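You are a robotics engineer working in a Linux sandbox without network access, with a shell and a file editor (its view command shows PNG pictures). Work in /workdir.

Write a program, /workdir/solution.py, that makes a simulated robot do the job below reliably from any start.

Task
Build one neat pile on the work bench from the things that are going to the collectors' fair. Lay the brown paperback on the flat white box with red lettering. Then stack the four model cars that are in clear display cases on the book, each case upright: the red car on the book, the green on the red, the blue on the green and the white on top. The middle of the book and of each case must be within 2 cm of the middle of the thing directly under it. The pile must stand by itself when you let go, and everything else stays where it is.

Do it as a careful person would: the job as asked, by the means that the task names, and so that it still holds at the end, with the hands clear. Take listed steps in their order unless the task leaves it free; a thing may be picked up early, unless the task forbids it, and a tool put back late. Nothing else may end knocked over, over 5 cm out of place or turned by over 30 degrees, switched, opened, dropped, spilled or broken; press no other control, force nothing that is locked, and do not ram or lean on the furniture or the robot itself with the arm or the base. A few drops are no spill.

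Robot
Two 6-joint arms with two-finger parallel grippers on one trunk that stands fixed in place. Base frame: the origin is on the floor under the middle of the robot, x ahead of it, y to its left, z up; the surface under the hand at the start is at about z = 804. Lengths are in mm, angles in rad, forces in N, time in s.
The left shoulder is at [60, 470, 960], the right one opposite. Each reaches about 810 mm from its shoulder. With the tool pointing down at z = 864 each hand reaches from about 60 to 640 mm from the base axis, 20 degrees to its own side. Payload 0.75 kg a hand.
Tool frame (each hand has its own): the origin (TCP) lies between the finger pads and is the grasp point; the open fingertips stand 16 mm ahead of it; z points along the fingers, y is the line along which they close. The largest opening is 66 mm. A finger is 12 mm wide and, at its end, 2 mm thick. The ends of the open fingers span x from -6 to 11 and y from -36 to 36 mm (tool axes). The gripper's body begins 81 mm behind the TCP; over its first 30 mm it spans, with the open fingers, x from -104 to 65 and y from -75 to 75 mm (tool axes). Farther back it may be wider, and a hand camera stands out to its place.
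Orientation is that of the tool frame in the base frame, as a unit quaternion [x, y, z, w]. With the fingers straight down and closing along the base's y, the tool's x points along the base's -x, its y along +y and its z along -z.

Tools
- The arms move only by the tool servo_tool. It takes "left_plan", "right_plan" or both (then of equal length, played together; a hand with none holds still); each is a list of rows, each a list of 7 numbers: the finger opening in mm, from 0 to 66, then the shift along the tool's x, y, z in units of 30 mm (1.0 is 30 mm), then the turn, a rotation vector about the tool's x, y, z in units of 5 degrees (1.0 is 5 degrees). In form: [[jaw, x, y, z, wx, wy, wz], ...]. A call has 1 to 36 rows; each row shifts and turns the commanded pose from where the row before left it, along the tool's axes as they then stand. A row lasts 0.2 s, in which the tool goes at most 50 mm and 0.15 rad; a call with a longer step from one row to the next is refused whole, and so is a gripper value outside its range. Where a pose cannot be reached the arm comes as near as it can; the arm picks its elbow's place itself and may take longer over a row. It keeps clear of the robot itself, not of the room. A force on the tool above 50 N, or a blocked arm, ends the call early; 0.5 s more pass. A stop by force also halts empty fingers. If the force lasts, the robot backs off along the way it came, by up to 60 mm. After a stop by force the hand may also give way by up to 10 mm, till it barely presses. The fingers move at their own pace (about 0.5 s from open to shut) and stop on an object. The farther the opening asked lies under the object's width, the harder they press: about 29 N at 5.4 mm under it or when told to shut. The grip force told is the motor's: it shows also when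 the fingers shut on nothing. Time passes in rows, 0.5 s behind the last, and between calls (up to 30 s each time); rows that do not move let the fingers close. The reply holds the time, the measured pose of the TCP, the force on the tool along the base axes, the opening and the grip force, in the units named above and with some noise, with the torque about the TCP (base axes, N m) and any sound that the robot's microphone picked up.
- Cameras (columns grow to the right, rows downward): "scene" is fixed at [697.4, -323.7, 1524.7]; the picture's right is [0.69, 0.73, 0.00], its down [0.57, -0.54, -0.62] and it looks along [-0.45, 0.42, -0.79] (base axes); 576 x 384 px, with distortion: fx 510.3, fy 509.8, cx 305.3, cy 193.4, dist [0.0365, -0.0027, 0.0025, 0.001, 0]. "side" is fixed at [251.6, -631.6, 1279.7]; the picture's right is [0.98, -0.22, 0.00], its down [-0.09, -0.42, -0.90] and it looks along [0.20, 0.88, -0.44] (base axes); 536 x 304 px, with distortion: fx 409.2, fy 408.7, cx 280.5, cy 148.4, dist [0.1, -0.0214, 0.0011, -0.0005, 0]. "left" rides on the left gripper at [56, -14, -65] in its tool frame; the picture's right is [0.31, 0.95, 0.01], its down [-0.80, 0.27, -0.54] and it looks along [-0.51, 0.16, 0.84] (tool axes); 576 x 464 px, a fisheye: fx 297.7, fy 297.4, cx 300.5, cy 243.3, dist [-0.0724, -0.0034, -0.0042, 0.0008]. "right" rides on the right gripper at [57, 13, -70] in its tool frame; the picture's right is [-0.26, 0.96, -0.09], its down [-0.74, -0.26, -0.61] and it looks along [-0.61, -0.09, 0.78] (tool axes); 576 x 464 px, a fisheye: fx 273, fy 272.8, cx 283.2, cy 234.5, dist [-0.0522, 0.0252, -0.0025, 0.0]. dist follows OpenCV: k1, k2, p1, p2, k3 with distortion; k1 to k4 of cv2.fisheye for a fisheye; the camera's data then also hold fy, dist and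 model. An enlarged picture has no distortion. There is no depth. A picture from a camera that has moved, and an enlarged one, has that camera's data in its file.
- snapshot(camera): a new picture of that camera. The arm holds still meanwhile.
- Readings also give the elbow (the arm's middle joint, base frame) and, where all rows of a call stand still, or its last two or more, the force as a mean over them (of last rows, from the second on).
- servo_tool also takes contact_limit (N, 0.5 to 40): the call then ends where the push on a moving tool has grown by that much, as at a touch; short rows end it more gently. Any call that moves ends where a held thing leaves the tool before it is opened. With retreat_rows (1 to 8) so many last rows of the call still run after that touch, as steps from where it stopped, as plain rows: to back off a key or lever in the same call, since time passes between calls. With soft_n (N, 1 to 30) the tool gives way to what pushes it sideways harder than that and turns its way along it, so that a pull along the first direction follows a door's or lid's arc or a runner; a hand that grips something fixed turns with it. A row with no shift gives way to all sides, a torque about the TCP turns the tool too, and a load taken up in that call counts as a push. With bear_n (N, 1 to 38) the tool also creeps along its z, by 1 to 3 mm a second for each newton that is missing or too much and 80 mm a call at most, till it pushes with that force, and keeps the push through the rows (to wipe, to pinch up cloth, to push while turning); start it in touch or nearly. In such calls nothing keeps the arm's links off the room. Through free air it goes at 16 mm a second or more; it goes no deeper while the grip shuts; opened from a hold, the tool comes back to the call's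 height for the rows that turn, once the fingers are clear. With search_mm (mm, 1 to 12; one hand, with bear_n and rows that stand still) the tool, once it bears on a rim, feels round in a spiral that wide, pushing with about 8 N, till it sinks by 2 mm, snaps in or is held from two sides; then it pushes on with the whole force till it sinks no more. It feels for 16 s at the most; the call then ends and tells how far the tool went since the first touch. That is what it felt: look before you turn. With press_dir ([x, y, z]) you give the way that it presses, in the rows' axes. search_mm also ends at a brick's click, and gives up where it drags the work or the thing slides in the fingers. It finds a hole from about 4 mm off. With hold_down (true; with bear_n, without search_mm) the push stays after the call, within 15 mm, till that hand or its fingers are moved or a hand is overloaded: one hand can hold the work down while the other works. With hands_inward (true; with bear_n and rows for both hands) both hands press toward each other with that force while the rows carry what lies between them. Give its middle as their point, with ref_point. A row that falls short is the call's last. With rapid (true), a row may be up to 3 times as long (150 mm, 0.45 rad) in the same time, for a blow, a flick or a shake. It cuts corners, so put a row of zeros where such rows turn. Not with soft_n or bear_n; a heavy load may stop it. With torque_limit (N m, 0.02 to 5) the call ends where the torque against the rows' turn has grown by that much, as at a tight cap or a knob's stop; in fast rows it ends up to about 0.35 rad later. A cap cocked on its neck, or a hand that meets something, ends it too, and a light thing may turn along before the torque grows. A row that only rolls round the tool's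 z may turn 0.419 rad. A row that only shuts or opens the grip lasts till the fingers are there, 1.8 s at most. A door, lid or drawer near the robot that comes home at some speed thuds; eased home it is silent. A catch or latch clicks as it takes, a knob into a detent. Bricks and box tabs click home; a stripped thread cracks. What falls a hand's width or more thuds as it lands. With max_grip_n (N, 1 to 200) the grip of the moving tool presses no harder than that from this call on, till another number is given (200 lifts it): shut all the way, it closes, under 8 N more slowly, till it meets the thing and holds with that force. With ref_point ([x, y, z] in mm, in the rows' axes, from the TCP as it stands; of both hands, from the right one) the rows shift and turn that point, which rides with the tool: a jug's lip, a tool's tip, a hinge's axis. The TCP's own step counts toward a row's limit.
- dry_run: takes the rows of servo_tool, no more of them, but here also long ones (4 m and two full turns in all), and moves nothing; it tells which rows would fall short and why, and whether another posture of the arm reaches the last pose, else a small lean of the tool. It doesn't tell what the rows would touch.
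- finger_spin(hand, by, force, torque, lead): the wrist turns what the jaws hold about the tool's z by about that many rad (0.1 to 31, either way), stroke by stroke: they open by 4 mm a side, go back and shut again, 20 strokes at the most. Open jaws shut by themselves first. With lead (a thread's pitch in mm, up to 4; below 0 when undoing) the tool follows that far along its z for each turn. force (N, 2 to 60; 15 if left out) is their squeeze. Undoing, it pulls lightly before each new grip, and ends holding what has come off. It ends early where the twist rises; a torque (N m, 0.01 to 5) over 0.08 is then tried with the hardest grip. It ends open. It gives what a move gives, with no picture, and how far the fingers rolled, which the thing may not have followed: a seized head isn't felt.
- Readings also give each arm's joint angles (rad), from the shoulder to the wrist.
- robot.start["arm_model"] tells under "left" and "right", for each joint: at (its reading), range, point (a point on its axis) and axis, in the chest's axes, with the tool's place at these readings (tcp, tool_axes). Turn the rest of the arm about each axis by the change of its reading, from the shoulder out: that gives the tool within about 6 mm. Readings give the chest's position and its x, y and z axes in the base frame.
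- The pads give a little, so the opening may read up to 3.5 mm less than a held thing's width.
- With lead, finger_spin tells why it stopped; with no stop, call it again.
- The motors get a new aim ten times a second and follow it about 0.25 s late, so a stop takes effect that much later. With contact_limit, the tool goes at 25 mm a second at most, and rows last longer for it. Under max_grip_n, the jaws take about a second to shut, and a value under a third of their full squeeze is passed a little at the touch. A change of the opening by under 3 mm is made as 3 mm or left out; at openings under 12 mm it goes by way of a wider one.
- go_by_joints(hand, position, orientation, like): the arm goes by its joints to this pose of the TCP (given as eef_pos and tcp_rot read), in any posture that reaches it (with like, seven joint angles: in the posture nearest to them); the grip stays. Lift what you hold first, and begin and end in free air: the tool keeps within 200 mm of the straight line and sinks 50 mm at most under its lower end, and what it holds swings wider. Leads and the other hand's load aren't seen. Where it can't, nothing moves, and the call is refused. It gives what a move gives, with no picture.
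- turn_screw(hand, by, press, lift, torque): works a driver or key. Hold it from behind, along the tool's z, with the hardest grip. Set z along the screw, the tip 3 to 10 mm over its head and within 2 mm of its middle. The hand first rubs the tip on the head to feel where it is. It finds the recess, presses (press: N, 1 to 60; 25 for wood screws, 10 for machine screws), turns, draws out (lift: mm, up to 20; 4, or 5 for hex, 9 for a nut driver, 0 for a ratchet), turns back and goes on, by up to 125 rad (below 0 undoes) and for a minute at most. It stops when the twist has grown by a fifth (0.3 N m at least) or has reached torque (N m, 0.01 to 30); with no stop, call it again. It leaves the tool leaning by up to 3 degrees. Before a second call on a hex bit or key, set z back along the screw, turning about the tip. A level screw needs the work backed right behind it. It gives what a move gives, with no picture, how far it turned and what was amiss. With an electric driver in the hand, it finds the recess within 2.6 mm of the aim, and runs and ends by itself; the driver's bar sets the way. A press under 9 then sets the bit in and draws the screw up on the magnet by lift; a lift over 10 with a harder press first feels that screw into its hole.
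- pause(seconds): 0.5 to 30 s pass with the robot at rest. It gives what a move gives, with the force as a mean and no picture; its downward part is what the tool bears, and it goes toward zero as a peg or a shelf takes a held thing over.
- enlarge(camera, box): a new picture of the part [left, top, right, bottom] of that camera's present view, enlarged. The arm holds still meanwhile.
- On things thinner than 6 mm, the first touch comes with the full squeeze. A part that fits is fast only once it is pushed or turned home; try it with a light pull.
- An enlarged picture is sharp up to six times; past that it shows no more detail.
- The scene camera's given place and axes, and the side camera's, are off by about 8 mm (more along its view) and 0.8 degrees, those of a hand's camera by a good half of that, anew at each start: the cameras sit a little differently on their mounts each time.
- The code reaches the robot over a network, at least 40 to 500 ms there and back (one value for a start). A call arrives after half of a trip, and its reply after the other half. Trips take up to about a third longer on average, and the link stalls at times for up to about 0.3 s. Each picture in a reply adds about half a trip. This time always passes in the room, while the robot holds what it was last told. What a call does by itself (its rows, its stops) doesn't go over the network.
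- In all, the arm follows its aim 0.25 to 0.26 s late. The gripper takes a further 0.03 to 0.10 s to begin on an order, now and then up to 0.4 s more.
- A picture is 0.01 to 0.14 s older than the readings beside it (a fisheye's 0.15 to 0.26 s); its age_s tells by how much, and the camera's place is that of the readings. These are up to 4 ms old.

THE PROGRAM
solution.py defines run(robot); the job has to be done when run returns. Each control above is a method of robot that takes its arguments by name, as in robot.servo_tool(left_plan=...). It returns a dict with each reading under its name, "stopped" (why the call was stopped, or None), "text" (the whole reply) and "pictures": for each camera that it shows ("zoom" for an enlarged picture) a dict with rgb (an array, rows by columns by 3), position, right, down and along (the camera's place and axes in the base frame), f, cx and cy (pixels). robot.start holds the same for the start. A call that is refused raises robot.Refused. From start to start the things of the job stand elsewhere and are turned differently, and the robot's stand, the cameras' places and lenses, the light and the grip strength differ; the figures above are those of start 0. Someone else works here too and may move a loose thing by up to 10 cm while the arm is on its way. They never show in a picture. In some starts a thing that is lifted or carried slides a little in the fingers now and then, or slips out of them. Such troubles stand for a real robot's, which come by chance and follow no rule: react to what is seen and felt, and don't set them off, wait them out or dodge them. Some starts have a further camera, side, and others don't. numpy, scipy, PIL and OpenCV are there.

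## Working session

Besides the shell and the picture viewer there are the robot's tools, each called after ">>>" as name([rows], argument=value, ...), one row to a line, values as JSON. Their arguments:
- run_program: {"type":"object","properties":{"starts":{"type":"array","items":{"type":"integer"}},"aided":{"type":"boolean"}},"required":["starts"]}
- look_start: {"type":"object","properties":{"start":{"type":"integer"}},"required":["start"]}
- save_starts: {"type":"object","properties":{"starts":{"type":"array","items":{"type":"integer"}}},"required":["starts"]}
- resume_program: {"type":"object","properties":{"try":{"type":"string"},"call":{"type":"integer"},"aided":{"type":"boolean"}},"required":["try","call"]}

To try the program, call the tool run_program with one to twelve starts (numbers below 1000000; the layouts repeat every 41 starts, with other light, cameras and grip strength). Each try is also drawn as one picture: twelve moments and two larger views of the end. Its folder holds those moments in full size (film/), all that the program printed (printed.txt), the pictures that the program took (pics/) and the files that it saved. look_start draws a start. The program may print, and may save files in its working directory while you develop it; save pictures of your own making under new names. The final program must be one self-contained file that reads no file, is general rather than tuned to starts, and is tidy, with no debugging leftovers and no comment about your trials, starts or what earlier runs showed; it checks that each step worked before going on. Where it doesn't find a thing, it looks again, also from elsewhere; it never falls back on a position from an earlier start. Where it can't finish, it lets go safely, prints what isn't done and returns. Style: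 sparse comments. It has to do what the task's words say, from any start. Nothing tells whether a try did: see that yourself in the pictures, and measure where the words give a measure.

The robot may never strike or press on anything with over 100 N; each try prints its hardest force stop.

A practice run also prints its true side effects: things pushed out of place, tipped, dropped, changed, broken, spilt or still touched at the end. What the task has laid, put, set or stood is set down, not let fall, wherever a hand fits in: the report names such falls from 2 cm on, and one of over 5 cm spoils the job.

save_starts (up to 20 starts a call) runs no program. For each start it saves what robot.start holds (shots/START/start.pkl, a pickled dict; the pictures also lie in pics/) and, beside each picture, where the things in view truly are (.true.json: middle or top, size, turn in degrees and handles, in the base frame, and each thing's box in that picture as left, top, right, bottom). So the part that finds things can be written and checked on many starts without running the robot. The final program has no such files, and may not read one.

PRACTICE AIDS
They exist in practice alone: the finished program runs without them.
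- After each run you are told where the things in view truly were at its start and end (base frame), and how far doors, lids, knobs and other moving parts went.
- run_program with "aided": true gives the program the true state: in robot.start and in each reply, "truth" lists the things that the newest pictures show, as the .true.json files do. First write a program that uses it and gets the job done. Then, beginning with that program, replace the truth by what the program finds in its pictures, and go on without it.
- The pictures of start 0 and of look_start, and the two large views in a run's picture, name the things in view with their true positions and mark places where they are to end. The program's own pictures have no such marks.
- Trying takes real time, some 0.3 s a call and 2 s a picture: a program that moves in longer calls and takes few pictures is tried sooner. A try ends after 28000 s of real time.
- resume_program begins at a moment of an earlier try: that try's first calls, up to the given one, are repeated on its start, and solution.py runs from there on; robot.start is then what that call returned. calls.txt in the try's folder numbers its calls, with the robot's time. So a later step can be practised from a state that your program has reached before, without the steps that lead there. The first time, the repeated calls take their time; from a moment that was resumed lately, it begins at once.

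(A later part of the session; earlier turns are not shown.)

```bash
cd /workdir && cat src/a_geom.py src/b_view.py src/c_edges.py
```

```text
"""Stacks the paperback and the four cased model cars on the flat white box."""
import copy
import functools
import itertools

import cv2
import numpy as np
from scipy import ndimage
from scipy.spatial.transform import Rotation

HANDS = ("left", "right")
CARS = ("red", "green", "blue", "white")
UP = np.array([0.0, 0.0, 1.0])
DEG = np.pi / 180
CORNERS = np.array(list(itertools.product((-1.0, 1.0), repeat=3)))
BALL = np.r_[np.eye(3), -np.eye(3), CORNERS / np.sqrt(3)]


class GiveUp(Exception):
    """The job cannot be carried further."""


class Retry(Exception):
    """A step did not work; the hands are free and the bench has to be looked at again."""


# ---------------------------------------------------------------- geometry

def rx(a):
    c, s = np.cos(a), np.sin(a)
    return np.array([[1.0, 0, 0], [0, c, -s], [0, s, c]])


def ry(a):
    c, s = np.cos(a), np.sin(a)
    return np.array([[c, 0, s], [0, 1.0, 0], [-s, 0, c]])


def rz(a):
    c, s = np.cos(a), np.sin(a)
    return np.array([[c, -s, 0], [s, c, 0], [0, 0, 1.0]])


def exp_rot(w):
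    return cv2.Rodrigues(np.asarray(w, float))[0]


def log_rot(rot):
    return Rotation.from_matrix(rot).as_rotvec()


def frame(rot=None, pos=(0, 0, 0)):
    pose = np.eye(4)
    if rot is not None:
        pose[:3, :3] = rot
    pose[:3, 3] = pos
    return pose


def inverse(pose):
    return frame(pose[:3, :3].T, -pose[:3, :3].T @ pose[:3, 3])


def apply(pose, points):
    return np.asarray(points, float) @ pose[:3, :3].T + pose[:3, 3]


def shifted(pose, shift):
    return frame(pose[:3, :3], pose[:3, 3] + shift)


def nudged(pose, delta):
    """Shifts by delta[:3] and turns about its own origin by delta[3:6], both in outer axes."""
    return frame(exp_rot(delta[3:6]) @ pose[:3, :3], pose[:3, 3] + delta[:3])


def difference(a, b):
    return np.r_[b[:3, 3] - a[:3, 3], log_rot(b[:3, :3] @ a[:3, :3].T)]


def turned_about(pose, point, turn):
    rot = exp_rot(turn)
    return frame(rot @ pose[:3, :3], point + rot @ (pose[:3, 3] - point))


def unit(v):
    return v / np.maximum(np.linalg.norm(v, axis=-1, keepdims=True), 1e-9)


def ramp(value, low, high):
    return np.clip((value - low) / (high - low), 0, 1).astype(np.float32)


def lattice(half, step):
    return np.stack(np.meshgrid(*(np.linspace(-h, h, int(np.ceil(2 * h / step)) + 1) for h in half)), -1).reshape(-1, 3)


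def yaw_of(pose):
    return np.arctan2(pose[1, 0], pose[0, 0])


def wrap(angle, period=2 * np.pi):
    return (angle + period / 2) % period - period / 2


def tool_rot(heading, lean=0.0, roll=0.0):
    """Fingers down, leaning toward the heading, rolled about their own axis."""
    return rz(heading) @ ry(np.pi - lean) @ rz(roll)


def least_squares(residuals, x, scale, rounds=6):
    """Gauss-Newton; residuals(x) gives (rows weighted robustly, plain rows). Returns x and its covariance."""
    x, scale = np.array(x, float), np.asarray(scale, float)
    for _ in range(rounds):
        robust, plain = residuals(x)
        now = np.r_[robust, plain]
        jac = np.array([np.concatenate(residuals(x + 1e-3 * s)) - now for s in np.diag(scale)]).T * 1e3
        weight = np.r_[1 / (1 + (robust / 2) ** 2), np.ones(len(plain))]
        cov = np.linalg.inv(jac.T @ (jac * weight[:, None]) + 1e-6 * np.eye(len(x)))
        step = cov @ jac.T @ (now * weight)
        x -= step * scale
        if np.abs(step).max() < 2e-3:
            break
    return x, cov * np.outer(scale, scale)


# ---------------------------------------------------------------- pictures

class View:
    """A picture with its lens and the best known pose of its camera."""

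    def __init__(self, picture, camera):
        self.camera = camera
        self.rgb = cv2.GaussianBlur(picture["rgb"].astype(np.float32), (0, 0), 0.6)
        self.focal = np.array([picture["f"], picture.get("fy", picture["f"])])
        self.centre = np.array([picture["cx"], picture["cy"]])
        self.model = picture.get("model")
        self.dist = np.array(picture["dist"], float) if self.model else np.zeros(5)
        u, _, v = np.linalg.svd(np.array([picture["right"], picture["down"], picture["along"]]).T)
        self.given = frame(u @ v, picture["position"])
        self.pose = self.given
        self.clear = np.ones(self.rgb.shape[:2], np.uint8)
        if self.model == "fisheye":
            lit = (cv2.GaussianBlur(self.rgb.max(2), (0, 0), 2) > 45).astype(np.uint8)
            hull = cv2.convexHull(cv2.findNonZero(lit))
            self.clear = cv2.fillConvexPoly(np.zeros_like(lit), hull, 1)
        self.clear = cv2.erode(self.clear, np.ones((7, 7), np.uint8), borderValue=0)
        self.wood, self.features = None, {}

    @property
    def eye(self):
        return self.pose[:3, 3]

    def project(self, points, pose=None):
        pose = self.pose if pose is None else pose
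        local = (np.asarray(points, float) - pose[:3, 3]) @ pose[:3, :3]
        x, y, z, k = local[..., 0], local[..., 1], local[..., 2], self.dist
        if self.model == "fisheye":
            r = np.maximum(np.hypot(x, y), 1e-9)
            t = np.arctan2(r, z)
            s = np.minimum(t, 1.4) ** 2
            gain = t * (1 + s * (k[0] + s * (k[1] + s * (k[2] + s * k[3])))) / r
            u, v = x * gain, y * gain
        else:
            x, y = x / np.maximum(z, 1e-3), y / np.maximum(z, 1e-3)
            s = np.minimum(x * x + y * y, 1.2)
            gain = 1 + s * (k[0] + s * (k[1] + s * k[4]))
            u = x * gain + 2 * k[2] * x * y + k[3] * (s + 2 * x * x)
            v = y * gain + 2 * k[3] * x * y + k[2] * (s + 2 * y * y)
        return np.clip(np.stack([u, v], -1) * self.focal + self.centre, -1e4, 1e4)

    def rays(self, pixels):
        """Unit rays in the camera's axes."""
        flat, k = (np.asarray(pixels, float).reshape(-1, 2) - self.centre) / self.focal, self.dist
        if self.model == "fisheye":
            r = np.linalg.norm(flat, axis=1)
            t = r
            for _ in range(12):
                s = np.minimum(t, 1.4) ** 2
                t = r / (1 + s * (k[0] + s * (k[1] + s * (k[2] + s * k[3]))))
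            return np.c_[unit(flat) * np.sin(t)[:, None], np.cos(t)]
        flat = cv2.undistortPoints(flat[:, None], np.eye(3), k)[:, 0]
        return unit(np.c_[flat, np.ones(len(flat))])

    def sample(self, pixels, image=None):
        image = self.rgb if image is None else image
        flat = pixels.reshape(-1, 2).astype(np.float32)
        count = len(flat)
        flat = np.r_[flat, np.zeros((1024 - count % 1024, 2), np.float32)].reshape(-1, 1024, 2)
        mode = cv2.INTER_NEAREST if image.dtype == np.uint8 else cv2.INTER_LINEAR
        values = cv2.remap(image, flat, None, mode).reshape((-1,) + image.shape[2:])
        return values[:count].reshape(pixels.shape[:-1] + image.shape[2:])

    def sees(self, pixels):
        return self.sample(pixels, self.clear) > 0

    def blank(self, points, grow=7):
        """Marks the hull of the points as hiding what lies behind it."""
        hull = cv2.convexHull(np.round(self.project(points)).astype(np.int32))
        cv2.fillConvexPoly(self.clear, hull, 0)
        cv2.polylines(self.clear, [hull], True, 0, 2 * grow)

    def learn_wood(self, level):
        """Finds the bench's colour in this picture and the pixels that have it."""
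        spots = self.project(bench_grid(level, 10)[11:].reshape(-1, 3))
        seen = tint(self.sample(spots[self.sees(spots)]))
        seen = seen[(seen[:, 2] > 0.2) & (seen[:, 0] > 3.6) & (np.abs(seen[:, 1] - 0.18) < 0.22)]
        self.tone = np.median(seen, 0) if len(seen) > 20 else np.array([5.0, 0.18, 0.5])
        self.tint = tint(cv2.GaussianBlur(self.rgb, (0, 0), 0.8)) - self.tone.astype(np.float32)
        light, red, yellow = self.tint.transpose(2, 0, 1)
        shade = np.minimum(light, 0)
        self.wood = ((np.abs(red + 0.1 * shade) < 0.11 - 0.05 * shade) & (light > -1.1)
                     & (yellow > -0.5 * self.tone[2] - 0.15 * shade) & (yellow < 0.27 - 0.35 * shade) & (self.clear > 0)).astype(np.uint8)


def tint(rgb):
    """Log brightness, red over green and green over blue."""
    log = np.log(rgb + 10)
    return np.stack([log.mean(-1), log[..., 0] - log[..., 1], log[..., 1] - log[..., 2]], -1)


def on_level(pose, rays, level):
    way = rays @ pose[:3, :3].T
    return pose[:3, 3] + way * ((level - pose[2, 3]) / np.minimum(way[:, 2], -0.02))[:, None]


BENCH_CORNER = np.array([200.0, -500.0])
BENCH_SPAN = (560, 1040)


def bench_grid(level, step=1):
    x, y = np.meshgrid(*(c + np.arange(0, s, step) for c, s in zip(BENCH_CORNER, BENCH_SPAN)), indexing="ij")
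    return np.stack([x, y, np.full(x.shape, level)], -1)


# ---------------------------------------------------------------- the bench's grain as a map

def grain(view, level):
    """The wood grain seen from straight above at 1 mm a pixel, and how much each pixel counts."""
    points = bench_grid(level, 4)
    pixels = view.project(points)
    size = np.linalg.svd(np.stack(np.gradient(pixels, 4, axis=(0, 1)), -1), compute_uv=False)[..., 1]
    spread = np.array([[0.25, 0, 0], [0, 0.25, 0]])

    def full(image):
        return cv2.warpAffine(image.astype(np.float32), spread, BENCH_SPAN[::-1], borderMode=cv2.BORDER_REPLICATE,
                              flags=cv2.INTER_LINEAR | cv2.WARP_INVERSE_MAP)

    def blur(image, sigma):
        return cv2.GaussianBlur(image, (0, 0), sigma)

    pixels, size = full(pixels), full(size)
    wood = view.sample(pixels, view.wood & view.clear) * (size > 0.3)
    wood = cv2.erode(wood.astype(np.uint8), np.ones((7, 7), np.uint8)).astype(np.float32)
    light = view.sample(pixels, np.log(view.rgb[..., 1] + view.rgb[..., 2] + 20)) * wood
    fine = (blur(light, 1.2) / (blur(wood, 1.2) + 1e-3) - blur(light, 5) / (blur(wood, 5) + 1e-3)) * wood
    power = np.sqrt(blur(fine * fine, 10) / (blur(wood, 10) + 1e-3) + 0.004 ** 2)
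    return np.clip(fine / power, -2.5, 2.5), wood * np.minimum(size, 1.5) ** 2


class GrainMap:
    PATCH = 40

    def __init__(self, level):
        self.level = level
        self.total, self.weight, self.agreed, self.pairs = np.zeros((4, *BENCH_SPAN), np.float32)

    def add(self, view):
        image, weight = grain(view, self.level)
        self.agreed += image * weight * self.total
        self.pairs += weight * self.weight
        self.total += image * weight
        self.weight += weight

    def agreement(self):
        """Near 1 where the views show the same grain, which they do only on the bench's top."""
        return ramp(cv2.blur(self.agreed / (self.pairs + 1e-3), (5, 41)), 0.05, 0.3)

    def matches(self, view, reach):
        """Patch centres, the view's rays to them, and each patch's likeness to the map at every shift."""
        image, weight = grain(view, self.level)
        known = cv2.copyMakeBorder(self.total / (self.weight + 0.01), *[reach] * 4, cv2.BORDER_CONSTANT)
        n, spots, scores = self.PATCH, [], []
        for i, j in itertools.product(*(range(0, s - n + 1, n * 3 // 4) for s in BENCH_SPAN)):
            if np.mean((weight[i:i + n, j:j + n] > 0) & (self.weight[i:i + n, j:j + n] > 0)) > 0.35:
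                window = known[i:i + n + 2 * reach, j:j + n + 2 * reach]
                scores.append(cv2.matchTemplate(window, image[i:i + n, j:j + n], cv2.TM_CCORR) / n ** 2)
                spots.append([*(BENCH_CORNER + [i, j] + (n - 1) / 2), self.level])
        spots = np.array(spots).reshape(-1, 3)
        return spots, unit((spots - view.eye) @ view.pose[:3, :3]), np.array(scores)

    def coarse_pose(self, view, spread):
        """Searches round the view's pose, spread (mm, rad) wide, for the one that suits the map best."""
        reach = int(min(48, 6 + 2.5 * spread[0] + 800 * spread[1]))
        spots, rays, scores = self.matches(view, reach)
        if len(spots) < 6:
            return view.pose
        sigma = np.repeat(spread, 3)
        moves = np.array([on_level(nudged(view.pose, d * 0.01), rays, self.level) - spots
                          for d in np.diag(sigma)])[..., :2] * 100
        rng = np.random.default_rng(0)
        tries = rng.normal(size=(6000, 6))
        index = np.arange(len(spots))
        for width, smooth in ((0.35, 3.0), (0.2, 2.0), (0.12, 1.2), (0.06, 0.6), (0.03, 0.3), (0.0, 0.3)):
            soft = ndimage.gaussian_filter(ndimage.maximum_filter(scores, (1, int(smooth) + 1, int(smooth) + 1)),
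                                           (0, smooth / 2, smooth / 2))
            cell = np.clip(np.round(np.tensordot(tries, moves, 1) + reach).astype(int), 0, 2 * reach)
            merit = soft[index, cell[..., 0], cell[..., 1]].sum(1) - 0.05 * (tries ** 2).sum(1)
            best = tries[np.argsort(-merit)[:100]]
            mixed = best[rng.integers(100, size=(3, 3000))]
            tries = np.r_[best, mixed[0] + 0.5 * (mixed[1] - mixed[2]) * rng.random((3000, 1))
                          + width * rng.normal(size=(3000, 6)) * rng.random((3000, 1))]
        return nudged(view.pose, best[0] * sigma)

    def ties(self, view):
        """Rays of the view, the map's points that they meet, and a weight matrix for each pair."""
        reach = 5
        spots, rays, scores = self.matches(view, reach)
        found = []
        for spot, ray, score in zip(spots, rays, scores):
            away = np.hypot(*np.mgrid[1 - reach:reach, 1 - reach:reach])
            i, j = np.unravel_index(np.argmax(score[1:-1, 1:-1] - 0.004 * away ** 2), away.shape)
            near = score[i:i + 3, j:j + 3].astype(float)
            twist = (near[2, 2] + near[0, 0] - near[0, 2] - near[2, 0]) / 4
            bend = -np.array([[near[0, 1] - 2 * near[1, 1] + near[2, 1], twist],
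                              [twist, near[1, 0] - 2 * near[1, 1] + near[1, 2]]])
            values, axes = np.linalg.eigh(bend)
            if near[1, 1] > 0.15 and values[1] > 0.015:
                values = np.maximum(values, 0.002)
                slope = np.array([near[2, 1] - near[0, 1], near[1, 2] - near[1, 0]]) / 2
                shift = np.array([i, j]) + 1 - reach + axes @ np.clip(axes.T @ slope / values, -1.5, 1.5)
                found.append((ray, spot + [*shift, 0], np.sqrt(np.maximum(values - 0.004, 0) * 40)[:, None] * axes.T))
        return tuple(np.array(column) for column in zip(*found)) if len(found) >= 5 else None

    def locate(self, view, spread):
        """Corrects the view's pose by the grain; returns its ties, or None and leaves the pose."""
        guess, sigma = view.pose, np.repeat(spread, 3)
        view.pose = self.coarse_pose(view, spread)
        for _ in range(2):
            ties = self.ties(view)
            if ties is None:
                break

            def residuals(delta):
                return tie_errors(nudged(guess, delta), ties, self.level), delta / sigma

            delta, _ = least_squares(residuals, difference(guess, view.pose), sigma)
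            view.pose = nudged(guess, delta)
        if ties is not None:
            good = np.linalg.norm(tie_errors(view.pose, ties, self.level).reshape(-1, 2), axis=1) < 2
            if good.sum() >= 8 and good.mean() > 0.6:
                return tuple(column[good] for column in ties)
        view.pose = guess
        return None


def tie_errors(pose, ties, level, spots=None):
    rays, mapped, weights = ties
    miss = on_level(pose, rays, level) - (mapped if spots is None else spots)
    return np.einsum("nij,nj->ni", weights, miss[:, :2]).ravel()


# ---------------------------------------------------------------- edges

class Outline:
    """Points on a model's edges in its own axes, each with the edge's direction and a point just inside."""

    def __init__(self, edges, spacing, margin=2.0):
        parts = []
        for number, (a, b, inside) in enumerate(edges):
            length = np.linalg.norm(b - a)
            along = np.linspace(margin, length - margin, max(2, int(length / spacing)))[:, None]
            points = a + unit(b - a) * along
            parts.append((points, points + unit(b - a), points + unit(inside), np.full(len(points), number)))
        self.points, self.ahead, self.inside, self.edge = (np.concatenate(p) for p in zip(*parts))

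    def keep(self, mask):
        self.points, self.ahead, self.inside, self.edge = (p[mask] for p in (self.points, self.ahead, self.inside, self.edge))
        return self

    def in_picture(self, view, pose):
        """The points' pixels and the outward normals there."""
        pixels, ahead, inside = (view.project(apply(pose, p)) for p in (self.points, self.ahead, self.inside))
        normals = unit(ahead - pixels)[:, ::-1] * [1, -1]
        return pixels, normals * np.where(np.sum(normals * (inside - pixels), 1) > 0, -1, 1)[:, None]


def edge_profiles(view, pixels, normals, reach, dark):
    """How strong an edge lies at each step along the normals; with dark, only edges that are dark inside."""
    steps = np.arange(-reach - 1, reach + 2)[:, None]
    spots = pixels[:, None] + steps * normals[:, None]
    along = (normals[:, ::-1] * [1, -1])[:, None]
    left, middle, right = (view.sample(spots + k * along) for k in (-1.5, 0, 1.5))
    mean = (left + middle + right) / 3
    across, lengthwise = mean[:, 2:] - mean[:, :-2], (right - left)[:, 1:-1] / 1.5
    if dark:
        strength = across.mean(-1) - 0.7 * np.abs(lengthwise.mean(-1))
    else:
        strength = (np.linalg.norm(across, axis=-1) - 0.7 * np.linalg.norm(lengthwise, axis=-1)) / 1.7
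    brightest = ndimage.maximum_filter1d(mean.mean(-1), 7, axis=1)[:, 1:-1]
    return np.maximum(strength, 0) / (brightest + 25) * view.sees(spots)[:, 1:-1]


def nearest_edges(view, pixels, normals, reach, dark):
    """The likeliest edge near each pixel: its offset along the normal and a weight, 0 where there is none."""
    strength = edge_profiles(view, pixels, normals, reach + 1, dark)
    before, here, after = strength[:, :-2], strength[:, 1:-1], strength[:, 2:]
    peaks = np.where((here >= before) & (here >= after), here / (here + 0.12), 0)
    best = np.argmax(peaks * np.exp(-0.5 * (np.arange(-reach, reach + 1) / (0.8 * reach)) ** 2), 1)
    rows = np.arange(len(best))
    a, b, c, weight = (s[rows, best] for s in (before, here, after, peaks))
    return best - reach + (c - a) / np.maximum(2 * (2 * b - a - c), 1e-6), np.where(weight > 0.22, weight, 0)


def edge_merit(view, outline, poses, dark, blur):
    """For each pose, the summed evidence of edges under the outline."""
    pixels, normals = outline.in_picture(view, poses[0])
    spots = view.project(np.einsum("kij,nj->kni", poses[:, :3, :3], outline.points) + poses[:, None, :3, 3])
    ahead = view.project(np.einsum("kij,nj->kni", poses[:, :3, :3], outline.ahead) + poses[:, None, :3, 3])
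    turned = unit(ahead - spots)[..., ::-1] * [1, -1]
    turned *= np.sign(np.sum(turned[0] * normals, 1))[:, None]
    soft = cv2.GaussianBlur(view.rgb, (0, 0), blur)
    outer, inner = view.sample(spots + 1.2 * blur * turned, soft), view.sample(spots - 1.2 * blur * turned, soft)
    step = (outer - inner).mean(-1) if dark else np.linalg.norm(outer - inner, axis=-1) / 1.7
    step = np.maximum(step, 0) / (np.maximum(outer, inner).mean(-1) + 25)
    return (step / (step + 0.25) * view.sees(spots)).sum(1)
```

```bash
cd /workdir && cat src/d_arm.py
```

```text
# ---------------------------------------------------------------- arms

OPEN = 66.0


def between(a, b, share):
    return nudged(a, difference(a, b) * share)


def line(a, b, step):
    """Poses from a (left out) to b, eased at both ends and at most step mm apart."""
    gap = difference(a, b)
    count = int(np.ceil(1.5 * max(np.linalg.norm(gap[:3]), 260 * np.linalg.norm(gap[3:]), 1e-3) / step))
    return [nudged(a, gap * t * t * (3 - 2 * t)) for t in np.arange(1, count + 1) / count]


class Arm:
    """One arm. Its poses are those of the true fingers: the read joint angles plus calibrated offsets."""

    def __init__(self, robot, hand):
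        self.robot, self.hand = robot, hand
        model = robot.start["arm_model"][hand]
        point = np.array(model["point"])
        self.sign = np.sign(model["axis"][0][2])
        self.shoulder = point[1] + robot.start["chest position"]
        self.links = np.linalg.norm([point[3] - point[1], point[5] - point[3], model["tcp"] - point[5]], axis=1)
        upper = (point[3] - point[1]) @ rz(self.sign * model["at"][0])
        self.bend = np.arctan2(upper[0], upper[2]) - model["at"][1]
        self.limits = np.delete(model["range"], 2, 0).T + [[0.12], [-0.12]]
        self.offset, self.calibrated = np.zeros(6), np.zeros(6)
        self.side, self.trim = np.zeros(6), np.zeros(6)
        self.jaw, self.held, self.mount = OPEN, None, None
        self.take(robot.start)
        self.aim = self.chain(self.read)[0]

    def take(self, reply):
        self.reading = frame(Rotation.from_quat(reply[self.hand + "_tcp_rot"]).as_matrix(), reply[self.hand + "_eef_pos"])
        self.read = np.delete(reply[self.hand + "_joint angles"], 2)
        self.read += self.joint_step(self.read, difference(self.chain(self.read)[0], self.reading), 200)
        self.width = reply[self.hand + "_gripper_width"]
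        self.stopped = reply.get("stopped")

    @property
    def joints(self):
        return self.read + self.offset

    @property
    def pose(self):
        return self.chain(self.joints)[0]

    def chain(self, q):
        """The tool's pose, and each joint's axis and a point on it."""
        waist = rz(self.sign * q[0])
        elbow = self.shoulder + (waist @ ry(q[1] + self.bend))[:, 2] * self.links[0]
        fore = waist @ ry(q[1] + q[2])
        wrist = elbow + fore[:, 2] * self.links[1]
        rolled = fore @ rz(self.sign * q[3])
        rot = rolled @ ry(q[4]) @ rz(self.sign * q[5])
        axes = np.array([self.sign * UP, waist[:, 1], waist[:, 1], self.sign * fore[:, 2], rolled[:, 1], self.sign * rot[:, 2]])
        points = np.array([self.shoulder, self.shoulder, elbow, wrist, wrist, wrist])
        return frame(rot, wrist + rot[:, 2] * self.links[2]), axes, points

    def joint_step(self, q, gap, damping):
        pose, axes, points = self.chain(q)
        jac = np.c_[np.cross(axes, pose[:3, 3] - points), 200 * axes]
        return np.linalg.solve(jac @ jac.T + damping ** 2 * np.eye(6), jac @ np.r_[gap[:3], 200 * gap[3:]])

    def postures(self, pose):
        """The joint angles, well inside their limits, that put the tool at the pose."""
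        upper, fore, hand = self.links
        wrist = pose[:3, 3] - pose[:3, 2] * hand - self.shoulder
        span = np.linalg.norm(wrist)
        if not 190 < span < upper + fore - 14:
            return []
        waist, slope = np.arctan2(wrist[1], wrist[0]), np.arccos(wrist[2] / span)
        first = slope - np.arccos((upper ** 2 + span ** 2 - fore ** 2) / (2 * upper * span)) - self.bend
        second = slope + np.arccos((fore ** 2 + span ** 2 - upper ** 2) / (2 * fore * span))
        rot = (rz(waist) @ ry(second)).T @ pose[:3, :3]
        both = (np.array([self.sign * waist, first, second - first, self.sign * np.arctan2(s * rot[1, 2], s * rot[0, 2]),
                          s * np.arccos(np.clip(rot[2, 2], -1, 1)), self.sign * np.arctan2(s * rot[2, 1], -s * rot[2, 0])])
                for s in (1, -1))
        return [q for q in both if np.all((q > self.limits[0]) & (q < self.limits[1]))]

    def trace(self, q, poses):
        """The joint angles along the poses, or None where the arm cannot follow them smoothly."""
        path = []
        for pose in poses:
            near = [p for p in self.postures(pose) if np.abs(p - q).max() < 0.45]
            if not near:
                return None
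            q = near[0]
            path.append(q)
        return path

    def lag(self, q, side):
        """How far the motors' aim has to lie beyond the joints to overcome weight and friction."""
        pose, axes, points = self.chain(q)
        out = np.cross(axes[1], UP)
        elbow = (points[3] - points[2]) @ out / 300 + 0.147 * pose[:3, 2] @ out
        shoulder = elbow + 1.23 * (points[2] - points[1]) @ out / 300
        weight = np.r_[0, -0.0147 * shoulder, -0.0049 * elbow, 0.0058 * axes[3:] @ np.cross(pose[:3, 2], UP)]
        return weight + side * np.r_[0.0027, 0.0064 + 0.008 * abs(shoulder), 0.0011 + 0.0068 * abs(elbow), [0.0028] * 3]

    def aim_for(self, q, last):
        share = np.minimum(np.abs(q - last) / 0.0015, 1)
        self.side += (np.sign(q - last) - self.side) * share
        q = q - self.offset
        return self.chain(q + self.lag(q, self.side) + self.trim)[0]

    def play(self, aims, jaws, **options):
        rows = []
        for aim, jaw in zip(aims, jaws):
            gap = difference(self.aim, aim)
            count = int(max(np.linalg.norm(gap[:3]) / 45, np.linalg.norm(gap[3:]) / 0.14)) + 1
            for _ in range(count):
                step = inverse(self.aim) @ nudged(self.aim, gap / count)
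                rows.append([float(jaw), *(step[:3, 3] / 30).tolist(), *(log_rot(step[:3, :3]) / (5 * DEG)).tolist()])
                self.aim = nudged(self.aim, gap / count)
        self.jaw = jaws[-1]
        for part in np.array_split(rows, (len(rows) + 35) // 36):
            self.take(self.robot.servo_tool(**{self.hand + "_plan": part.tolist()}, **options))
            if self.stopped:
                self.aim = self.chain(self.read + self.lag(self.read, self.side))[0]
                raise Retry(f"the {self.hand} arm stopped: {self.stopped}")

    def follow(self, poses, jaws=None, **options):
        path = self.trace(self.joints, poses)
        if path is None:
            raise Retry(f"the {self.hand} arm cannot follow its path")
        aims = [self.aim_for(q, last) for q, last in zip(path, [self.joints] + path)]
        self.play(aims, [self.jaw] * len(aims) if jaws is None else jaws, **options)

    def retrim(self):
        """In free air, takes what the lag's model missed into account from now on."""
        asked = self.read + self.lag(self.read, self.side) + self.trim
        self.trim = np.clip(self.trim + self.joint_step(asked, difference(self.chain(asked)[0], self.aim), 20), -0.03, 0.03)

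    def move(self, goal, step=20, within=None):
        """Goes straight to the goal; with within, corrects until it is that near."""
        self.follow(line(self.pose, goal, step))
        for _ in range(3 if within else 0):
            self.retrim()
            gap = difference(self.pose, goal)
            if np.linalg.norm(np.r_[gap[:3], 80 * gap[3:]]) < within:
                break
            self.follow([goal])

    def swing(self, q):
        """Goes to the posture by the joints."""
        self.trim = np.zeros(6)
        aim = self.aim_for(q, self.joints)
        self.take(self.robot.go_by_joints(hand=self.hand, position=aim[:3, 3].tolist(),
                                          orientation=Rotation.from_matrix(aim[:3, :3]).as_quat().tolist(),
                                          like=np.insert(q - self.offset, 2, 0).tolist()))
        self.aim = aim
        if self.stopped:
            self.aim = self.chain(self.read + self.lag(self.read, self.side))[0]
            raise Retry(f"the {self.hand} arm stopped: {self.stopped}")

    def grip(self, jaw, **options):
        self.play([self.aim] * 2, [jaw] * 2, **options)


# ---------------------------------------------------------------- the hand's shape, in tool axes

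def finger_outline(width):
    edges = []
    for s in (1, -1):
        tip, outer, back, ridge, root = (np.array([x, s * (width / 2 + y), z]) for x, y, z in (
            (9.87, 0, 16.2), (9.87, 2.1, 16.2), (0.12, 0, 16.2), (18.1, 18.9, -23.9), (-18, 4.9, -35.5)))
        edges += [(outer, ridge, np.array([-1.0, -s, 0])), (tip, back, -UP), (back, root, np.array([1.0, s, 0]))]
    return Outline(edges, 1.5, 1.0)


def finger_sections(width, s):
    """The corners of a finger's cross-sections, from the tip to the root."""
    return np.array([[(x, s * (width / 2 + y), z) for x, y in ((low, inner), (high, inner), (high, outer), (low, outer))]
                     for z, low, high, inner, outer in ((16.2, -1, 11, 0, 2.5), (-40, -24, 23, 5.3, 27), (-55, -30, 26, 6, 27),
                                                        (-81, -18, 18, 6, 27))])


def fit_mount(view, width):
    """The hand camera's pose against the fingers that it sees (the view is in tool axes), and its covariance."""
    ridges, shift = finger_outline(width), np.zeros(3)
    ridges.keep(ridges.edge % 3 == 0)
    for span, step, blur in ((18, 3, 5), (4, 1, 2)):
        grid = shift + np.array(list(itertools.product(np.arange(-span, span + 1, step), repeat=3)))
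        shift = grid[np.argmax(edge_merit(view, ridges, np.array([frame(pos=-g) for g in grid]), True, blur))]
    outline, delta, sigma = finger_outline(width), np.r_[shift, 0, 0, 0], np.repeat([5, 0.45 * DEG], 3)
    for reach in (14, 8, 5, 3, 3):
        view.pose = nudged(view.given, delta)
        pixels, normals = outline.in_picture(view, np.eye(4))
        offsets, weights = nearest_edges(view, pixels, normals, reach, True)

        def residuals(x):
            miss = np.sum((view.project(outline.points, nudged(view.given, x)) - pixels) * normals, 1) - offsets
            return miss * weights, x / sigma

        delta, cov = least_squares(residuals, delta, sigma)
    return nudged(view.given, delta), cov


def calibrate(scene, level, arms, mount_covs, sights):
    """Fits the scene camera's pose, the bench's height, the joint offsets and the mounts to the grain that
    the hands saw. sights holds (arm, read joints, ties, the scene camera's rays to the same spots)."""
    each = np.r_[np.array([1.0, 0.5, 0.5, 2.5, 2.0, 3.5]) * DEG, np.ones(6)]
    sigma = np.r_[[8] * 3, [0.8 * DEG] * 3, 8, each, each]
    roots = [np.linalg.cholesky(cov + np.diag(np.repeat([0.3, 0.02 * DEG], 3) ** 2)) for cov in mount_covs]

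    def of_arm(x, arm):
        i = arms.index(arm)
        part = x[7 + 12 * i:19 + 12 * i]
        return part[:6], nudged(arm.mount, roots[i] @ part[6:])

    def residuals(x):
        errors = []
        for arm, read, ties, rays in sights:
            offset, mount = of_arm(x, arm)
            spots = on_level(nudged(scene, x[:6]), rays, level + x[6])
            errors.append(0.4 * tie_errors(arm.chain(read + offset)[0] @ mount, ties, level + x[6], spots))
        return np.concatenate(errors), x / sigma

    x, _ = least_squares(residuals, np.zeros(len(sigma)), sigma, 25)
    for arm in arms:
        arm.calibrated, arm.mount = of_arm(x, arm)
        arm.offset = arm.calibrated.copy()
    return nudged(scene, x[:6]), level + x[6]
```

```bash
cd /workdir && cat src/e_things.py
```

```text
# ---------------------------------------------------------------- things

class Thing:
    """A cuboid of the job: x is its length and z its top's normal. The edges that show best are those of its slab."""

    def __init__(self, name, pose):
        self.name, self.pose, self.cased = name, pose, name in CARS
        size, slab, rise = {"box": ((120, 90, 30), (120, 90, 26), 0), "book": ((178, 112, 22), (178, 110.5, 21), 0)}.get(
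            name, ((102, 50, 47), (101.3, 49.5, 5.5), -19.3))
        self.half, self.slab, self.rise = np.array(size) / 2, np.array(slab) / 2, rise

    def at(self, pose):
        other = copy.copy(self)
        other.pose = pose
        return other

    @property
    def centre(self):
        return self.pose[:3, 3]

    @property
    def top(self):
        return self.centre[2] + np.abs(self.pose[2, :3]) @ self.half

    @property
    def corners(self):
        return apply(self.pose, CORNERS * self.half)

    def distance(self, points):
        """Signed distance of the points from the thing."""
        out = np.abs((points - self.centre) @ self.pose[:3, :3]) - self.half
        return np.linalg.norm(np.maximum(out, 0), axis=-1) + np.minimum(out.max(-1), 0)

    def hides(self, eye, points):
        a, b = ((p - self.centre) @ self.pose[:3, :3] for p in (eye, points))
        ends = (np.array([-self.half, self.half])[:, None] - a) / np.where(np.abs(b - a) < 1e-6, 1e-6, b - a)
        return np.maximum(ends.min(0).max(1), 0) < np.minimum(ends.max(0).min(1), 0.99)

    def outline(self, view, others=(), spacing=4):
        """The slab's edges that the view can show."""
        middle = self.rise * UP
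        eye, edges = apply(inverse(self.pose), view.eye) - middle, []
        for a in range(3):
            b, c = (a + 1) % 3, (a + 2) % 3
            for s, t in itertools.product((-1, 1), repeat=2):
                facing = int(s * eye[b] > self.slab[b]) + int(t * eye[c] > self.slab[c])
                if facing == 1 or (facing == 2 and a != 2 and not self.cased):
                    spot, along = np.zeros(3), np.eye(3)[a] * self.slab[a]
                    spot[b], spot[c] = s * self.slab[b], t * self.slab[c]
                    edges.append((middle + spot - along, middle + spot + along, -spot))
        outline = Outline(edges, spacing, 2.5)
        points = apply(self.pose, outline.points)
        shown = view.sees(view.project(points))
        for other in others:
            if other.name != self.name:
                solid = other.at(other.pose @ frame(pos=(other.rise + 6 * other.cased) * UP))
                solid.half = other.slab + 6 * other.cased * UP
                shown &= ~solid.hides(view.eye, points)
        return outline.keep(shown)


def sharpness(view, point):
    """Pixels to a millimetre at the point."""
    return view.focal[0] / np.linalg.norm(view.eye - point)


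def spread_of(shift, rise, tilt, turn):
    return np.diag([shift, shift, rise, tilt * DEG, tilt * DEG, turn * DEG])


def fit_edges(thing, views, spread, others=(), reaches=(6, 4, 2.5, 1.5), resize=0.0):
    """Draws the thing onto the edges in the views, within the spread (columns: ways it may move).
    Returns the fitted thing and the share of its outline that then lies on an edge."""
    views = [v for v in views if sharpness(v, thing.centre) > 0.55]
    count = spread.shape[1]
    x, fitted, share = np.zeros(count + 2), thing, 0.0
    for reach in reaches:
        found = []
        for view in views:
            outline = fitted.outline(view, others)
            if len(outline.points) > 8:
                pixels, normals = outline.in_picture(view, fitted.pose)
                scale = sharpness(view, fitted.centre)
                offsets, weights = nearest_edges(view, pixels, normals, int(np.clip(reach * scale, 2, 24)), thing.cased)
                found.append((view, outline.points / np.r_[1 + resize * x[count:], 1], pixels + normals * offsets[:, None],
                              normals / max(1, scale * 0.7), weights))
        if sum((weights > 0).sum() for *_, weights in found) < 15:
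            return thing, 0.0

        def misses(x):
            pose, size = nudged(thing.pose, spread @ x[:count]), np.r_[1 + resize * x[count:], 1]
            return np.concatenate([np.sum((view.project(apply(pose, points * size)) - pixels) * normals, 1)
                                   for view, points, pixels, normals, _ in found])

        weights = np.concatenate([weights for *_, weights in found])
        x, _ = least_squares(lambda x: (misses(x) * weights * 6 / (1.5 + reach), 2 * x), x, np.ones(len(x)), 4)
        fitted, size = thing.at(nudged(thing.pose, spread @ x[:count])), np.r_[1 + resize * x[count:], 1]
        fitted.half, fitted.slab = thing.half * size, thing.slab * size
        share = np.mean((np.abs(misses(x)) < 1.2) & (weights > 0))
    return fitted, share


def evolve(merit, count, rng, rounds=14, size=1500):
    """Looks for the best of merit(x) with x about normally distributed."""
    tries = rng.normal(size=(3 * size, count))
    for width in np.geomspace(0.3, 0.01, rounds):
        best = tries[np.argsort(-merit(tries))[:size // 15]]
        mixed = best[rng.integers(len(best), size=(3, size))]
        tries = np.r_[best, mixed[0] + 0.7 * (mixed[1] - mixed[2]) * rng.random((size, 1))
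                      + width * rng.normal(size=(size, count)) * rng.random((size, 1))]
    return best[0]


def all_nudged(pose, deltas):
    poses = np.tile(pose, (len(deltas), 1, 1))
    poses[:, :3, :3] = Rotation.from_rotvec(deltas[:, 3:]).as_matrix() @ pose[:3, :3]
    poses[:, :3, 3] += deltas[:, :3]
    return poses


def track(thing, views, spread, others=()):
    """Like fit_edges, for a thing that may lie well away from where it is thought to be."""
    outlines = [(view, thing.outline(view, others, 6)) for view in views]
    outlines = [(view, outline) for view, outline in outlines if len(outline.points) > 5]
    count = sum(len(outline.points) for _, outline in outlines)
    if not count:
        return thing, 0.0

    def merit(tries):
        poses = np.r_[[thing.pose], all_nudged(thing.pose, tries @ spread.T)]
        edges = sum(edge_merit(view, outline, poses, thing.cased, np.clip(sharpness(view, thing.centre), 1.2, 3.0))
                    for view, outline in outlines)
        return edges[1:] / count - 0.004 * (tries ** 2).sum(1)

    found = thing.at(nudged(thing.pose, spread @ evolve(merit, spread.shape[1], np.random.default_rng(0), 9, 500)))
    return max(fit_edges(thing, views, spread, others), fit_edges(found, views, spread, others, (3, 2, 1.5)),
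               key=lambda fit: fit[1])


# ---------------------------------------------------------------- finding things in many views

def colours(view):
    return view.tint * [1, 2, 2]


def blackness(view):
    return ramp(-view.tint[..., 0], 0.4, 1.0)


def whiteness(view):
    return ramp(-view.tint[..., 2] / view.tone[2], 0.25, 0.7) * ramp(view.tint[..., 0], -0.14, 0.06)


def redness(view):
    return ramp(view.tint[..., 1], 0.12, 0.35) * ramp(-view.tint[..., 2] / view.tone[2], 0.1, 0.5)


def brownness(view):
    light, red, yellow = view.tint.transpose(2, 0, 1)
    return ramp(red - 0.25 * light - 0.5 * yellow, 0.05, 0.2) * (np.abs(red - 0.2) < 0.26) * (np.abs(light + 0.47) < 0.45)


def paints(view):
    """How much each pixel has of the cars' four colours."""
    light, red, yellow = view.tint.transpose(2, 0, 1)
    red, yellow = red + 0.75 * view.tone[1], yellow + 0.85 * view.tone[2]
    return np.dstack([ramp(red, 0.35, 0.6) * (yellow < 0.4), ramp(-red, 0.1, 0.25) * ramp(yellow, 0.1, 0.25),
                      ramp(-yellow, 0.12, 0.3) * (red < 0.1), 0.7 * whiteness(view) * (np.hypot(red, yellow) < 0.22)])


def blend(views, points, feature):
    """The feature's mean over the views at the points; near and steep views count most."""
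    total, weights = 0, 0.02
    for view in views:
        if feature not in view.features:
            view.features[feature] = np.atleast_3d(feature(view)).astype(np.float32)
        image, pixels, ray = view.features[feature], view.project(points), points - view.eye
        span = np.linalg.norm(ray, axis=-1)
        weight = view.sees(pixels) * np.minimum(view.focal[0] / span, 1.2) * (0.1 + (ray[..., 2] / span) ** 2)
        total = total + view.sample(pixels, image) * weight[..., None]
        weights = weights + weight[..., None]
    return total / weights


class Bench:
    """The bench's top: its height and its near edge."""

    def __init__(self, views, grain_map):
        self.level = grain_map.level
        along = np.arange(-400.0, 400, 8)
        lines = np.array(list(itertools.product(np.arange(170.0, 360, 2), np.arange(-0.26, 0.26, 0.004))))
        cells = np.stack(np.broadcast_arrays(lines[:, :1] + lines[:, 1:] * along, along)) - BENCH_CORNER[:, None, None]
        wood = np.cumsum(grain_map.agreement() - 0.6, 0)
        merit = -0.02 * ndimage.map_coordinates(wood, cells, order=1).mean(1)
        image = blend(views, bench_grid(self.level, 2) - [40, 0, 0], colours)
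        step = np.clip(image[2:] - image[:-2], -0.1, 0.1).transpose(2, 0, 1) * 10
        merit += np.linalg.norm([ndimage.map_coordinates(s, (cells + [[[38]], [[0]]]) / 2, order=1).mean(1) for s in step], axis=0)
        self.edge, self.slant = lines[np.argmax(merit)]

    def inset(self, points):
        """How far the points lie behind the near edge."""
        return (points[..., 0] - self.edge - self.slant * points[..., 1]) / np.hypot(1, self.slant)

    def work_zone(self, step):
        grid = bench_grid(self.level, step)
        return (self.inset(grid) > 10) & (grid[..., 0] < 720) & (np.abs(grid[..., 1] - 20) < 490)


def rectangles(image, zone, half, rim, count):
    """The likeliest bright rectangles in a picture of the bench at 2 mm a pixel: (contrast, x, y, yaw)."""
    reach = int(np.hypot(*half) / 2) + 5
    grid = np.stack(np.mgrid[-reach:reach + 1, -reach:reach + 1], -1) * 2.0
    yaws, scores = np.arange(0, np.pi, 4 * DEG), []
    for yaw in yaws:
        out = (np.abs(grid @ rz(yaw)[:2, :2]) - half).max(-1)
        inner, outer = ramp(-out, -1, 1) * ramp(out, -rim - 1, -rim + 1), ramp(out, 0, 2) * ramp(-out, -7, -5)
        scores.append(cv2.filter2D(image.astype(np.float32), -1, inner / inner.sum() - outer / outer.sum()))
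    best, which, found = np.max(scores, 0) * zone, np.argmax(scores, 0), []
    for _ in range(count):
        i, j = np.unravel_index(np.argmax(best), best.shape)
        found.append((best[i, j], *(BENCH_CORNER + [2 * i, 2 * j]), yaws[which[i, j]]))
        cv2.circle(best, (int(j), int(i)), int(half[1] * 0.75), -1.0, -1)
    return found


def paint_of(case, views):
    return blend(views, apply(case.pose, lattice((32, 8, 0), 4) - 2 * UP), paints).mean(0)


def find_cases(views, bench, others):
    """The cases that stand upright on the bench, by their cars' colours."""
    dark, found = blend(views, bench_grid(bench.level + 4, 2), blackness)[..., 0], {}
    for contrast, x, y, yaw in rectangles(dark, bench.work_zone(2), np.array([50.5, 24.8]), 6, 10):
        case = Thing(CARS[0], frame(rz(yaw), (x, y, bench.level + 23.5)))
        shown = [v for v in views if not any(o.hides(v.eye, case.centre[None])[0] for o in others if not o.cased)]
        paint = paint_of(case, shown or views)
        case.name = CARS[np.argmax(paint)]
        case, share = fit_edges(case, views, spread_of(4, 0.3, 0, 4), others, resize=0.02)
        case.merit = contrast * share * min(paint.max(), 0.3)
        if contrast > 0.1 and share > 0.4 and paint.max() > 0.08 and case.merit > getattr(found.get(case.name), "merit", 0):
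            found[case.name] = case
    return found


def find_box(views, bench, others):
    white = blend(views, bench_grid(bench.level + 30, 2), whiteness)[..., 0]
    for contrast, x, y, yaw in rectangles(white, bench.work_zone(2), np.array([60, 45]), 14, 3):
        box = Thing("box", frame(rz(yaw), (x, y, bench.level + 15)))
        box, share = fit_edges(box, views, spread_of(4, 0.7, 0, 4), others, resize=0.02)
        letters = blend(views, apply(box.pose, lattice((36, 14, 0), 1.5) + box.half[2] * UP), redness).mean()
        if contrast > 0.25 and share > 0.4 and letters > 0.015:
            return box
    return None


def find_book(views, bench):
    """Searches the space over the bench for the brown cover, which may lie tilted."""
    step, heights, level = 4, np.arange(14, 135, 6), bench.level
    brown = np.dstack([blend(views, bench_grid(level + h, step), brownness)[..., 0] for h in heights])
    mass = ndimage.uniform_filter(brown * bench.work_zone(step)[..., None], (20, 20, 1), mode="constant").max(2)
    cover = Thing("book", np.eye(4))
    half = cover.slab * [1, 1, 0]
    rim = np.array([p for p in lattice(half, 11) if np.any(np.abs(p[:2]) > half[:2] - 1)])
    outward = np.sign(rim) * (np.abs(rim) > half - 1)
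    probes = np.r_[rim - 5 * outward, rim * 0.6, rim + 5 * outward]
    signs = np.repeat([1, 0.5, -1], len(rim)) / len(rim)
    spread, rng, best = np.diag([25, 25, 22, 20 * DEG, 20 * DEG, 35 * DEG]), np.random.default_rng(0), (None, 0.4)
    for _ in range(3):
        i, j = np.unravel_index(np.argmax(mass), mass.shape)
        mass[max(i - 25, 0):i + 25, max(j - 25, 0):j + 25] = 0
        for yaw in (0, np.pi / 2):
            seed = frame(rz(yaw), (*(BENCH_CORNER + [step * i, step * j]), level + 60))

            def merit(tries):
                poses = all_nudged(seed, tries @ spread)
                points = probes @ poses[:, :3, :3].transpose(0, 2, 1) + poses[:, None, :3, 3]
                cells = (points - [*BENCH_CORNER, level + heights[0]]) / [step, step, 6]
                return ndimage.map_coordinates(brown, cells.transpose(2, 0, 1), order=1) @ signs

            pose = nudged(seed, spread @ evolve(merit, 6, rng, size=900))
            book, share = fit_edges(cover.at(pose @ frame(pos=-cover.slab[2] * UP)), views, spread_of(6, 8, 5, 4),
                                    reaches=(9, 6, 4, 2.5, 1.5), resize=0.02)
            if share > best[1] and blend(views, apply(book.pose, rim * 0.7 + cover.slab[2] * UP), brownness).mean() > 0.35:
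                best = book, share
        if best[1] > 0.55:
            break
    return best[0]
```

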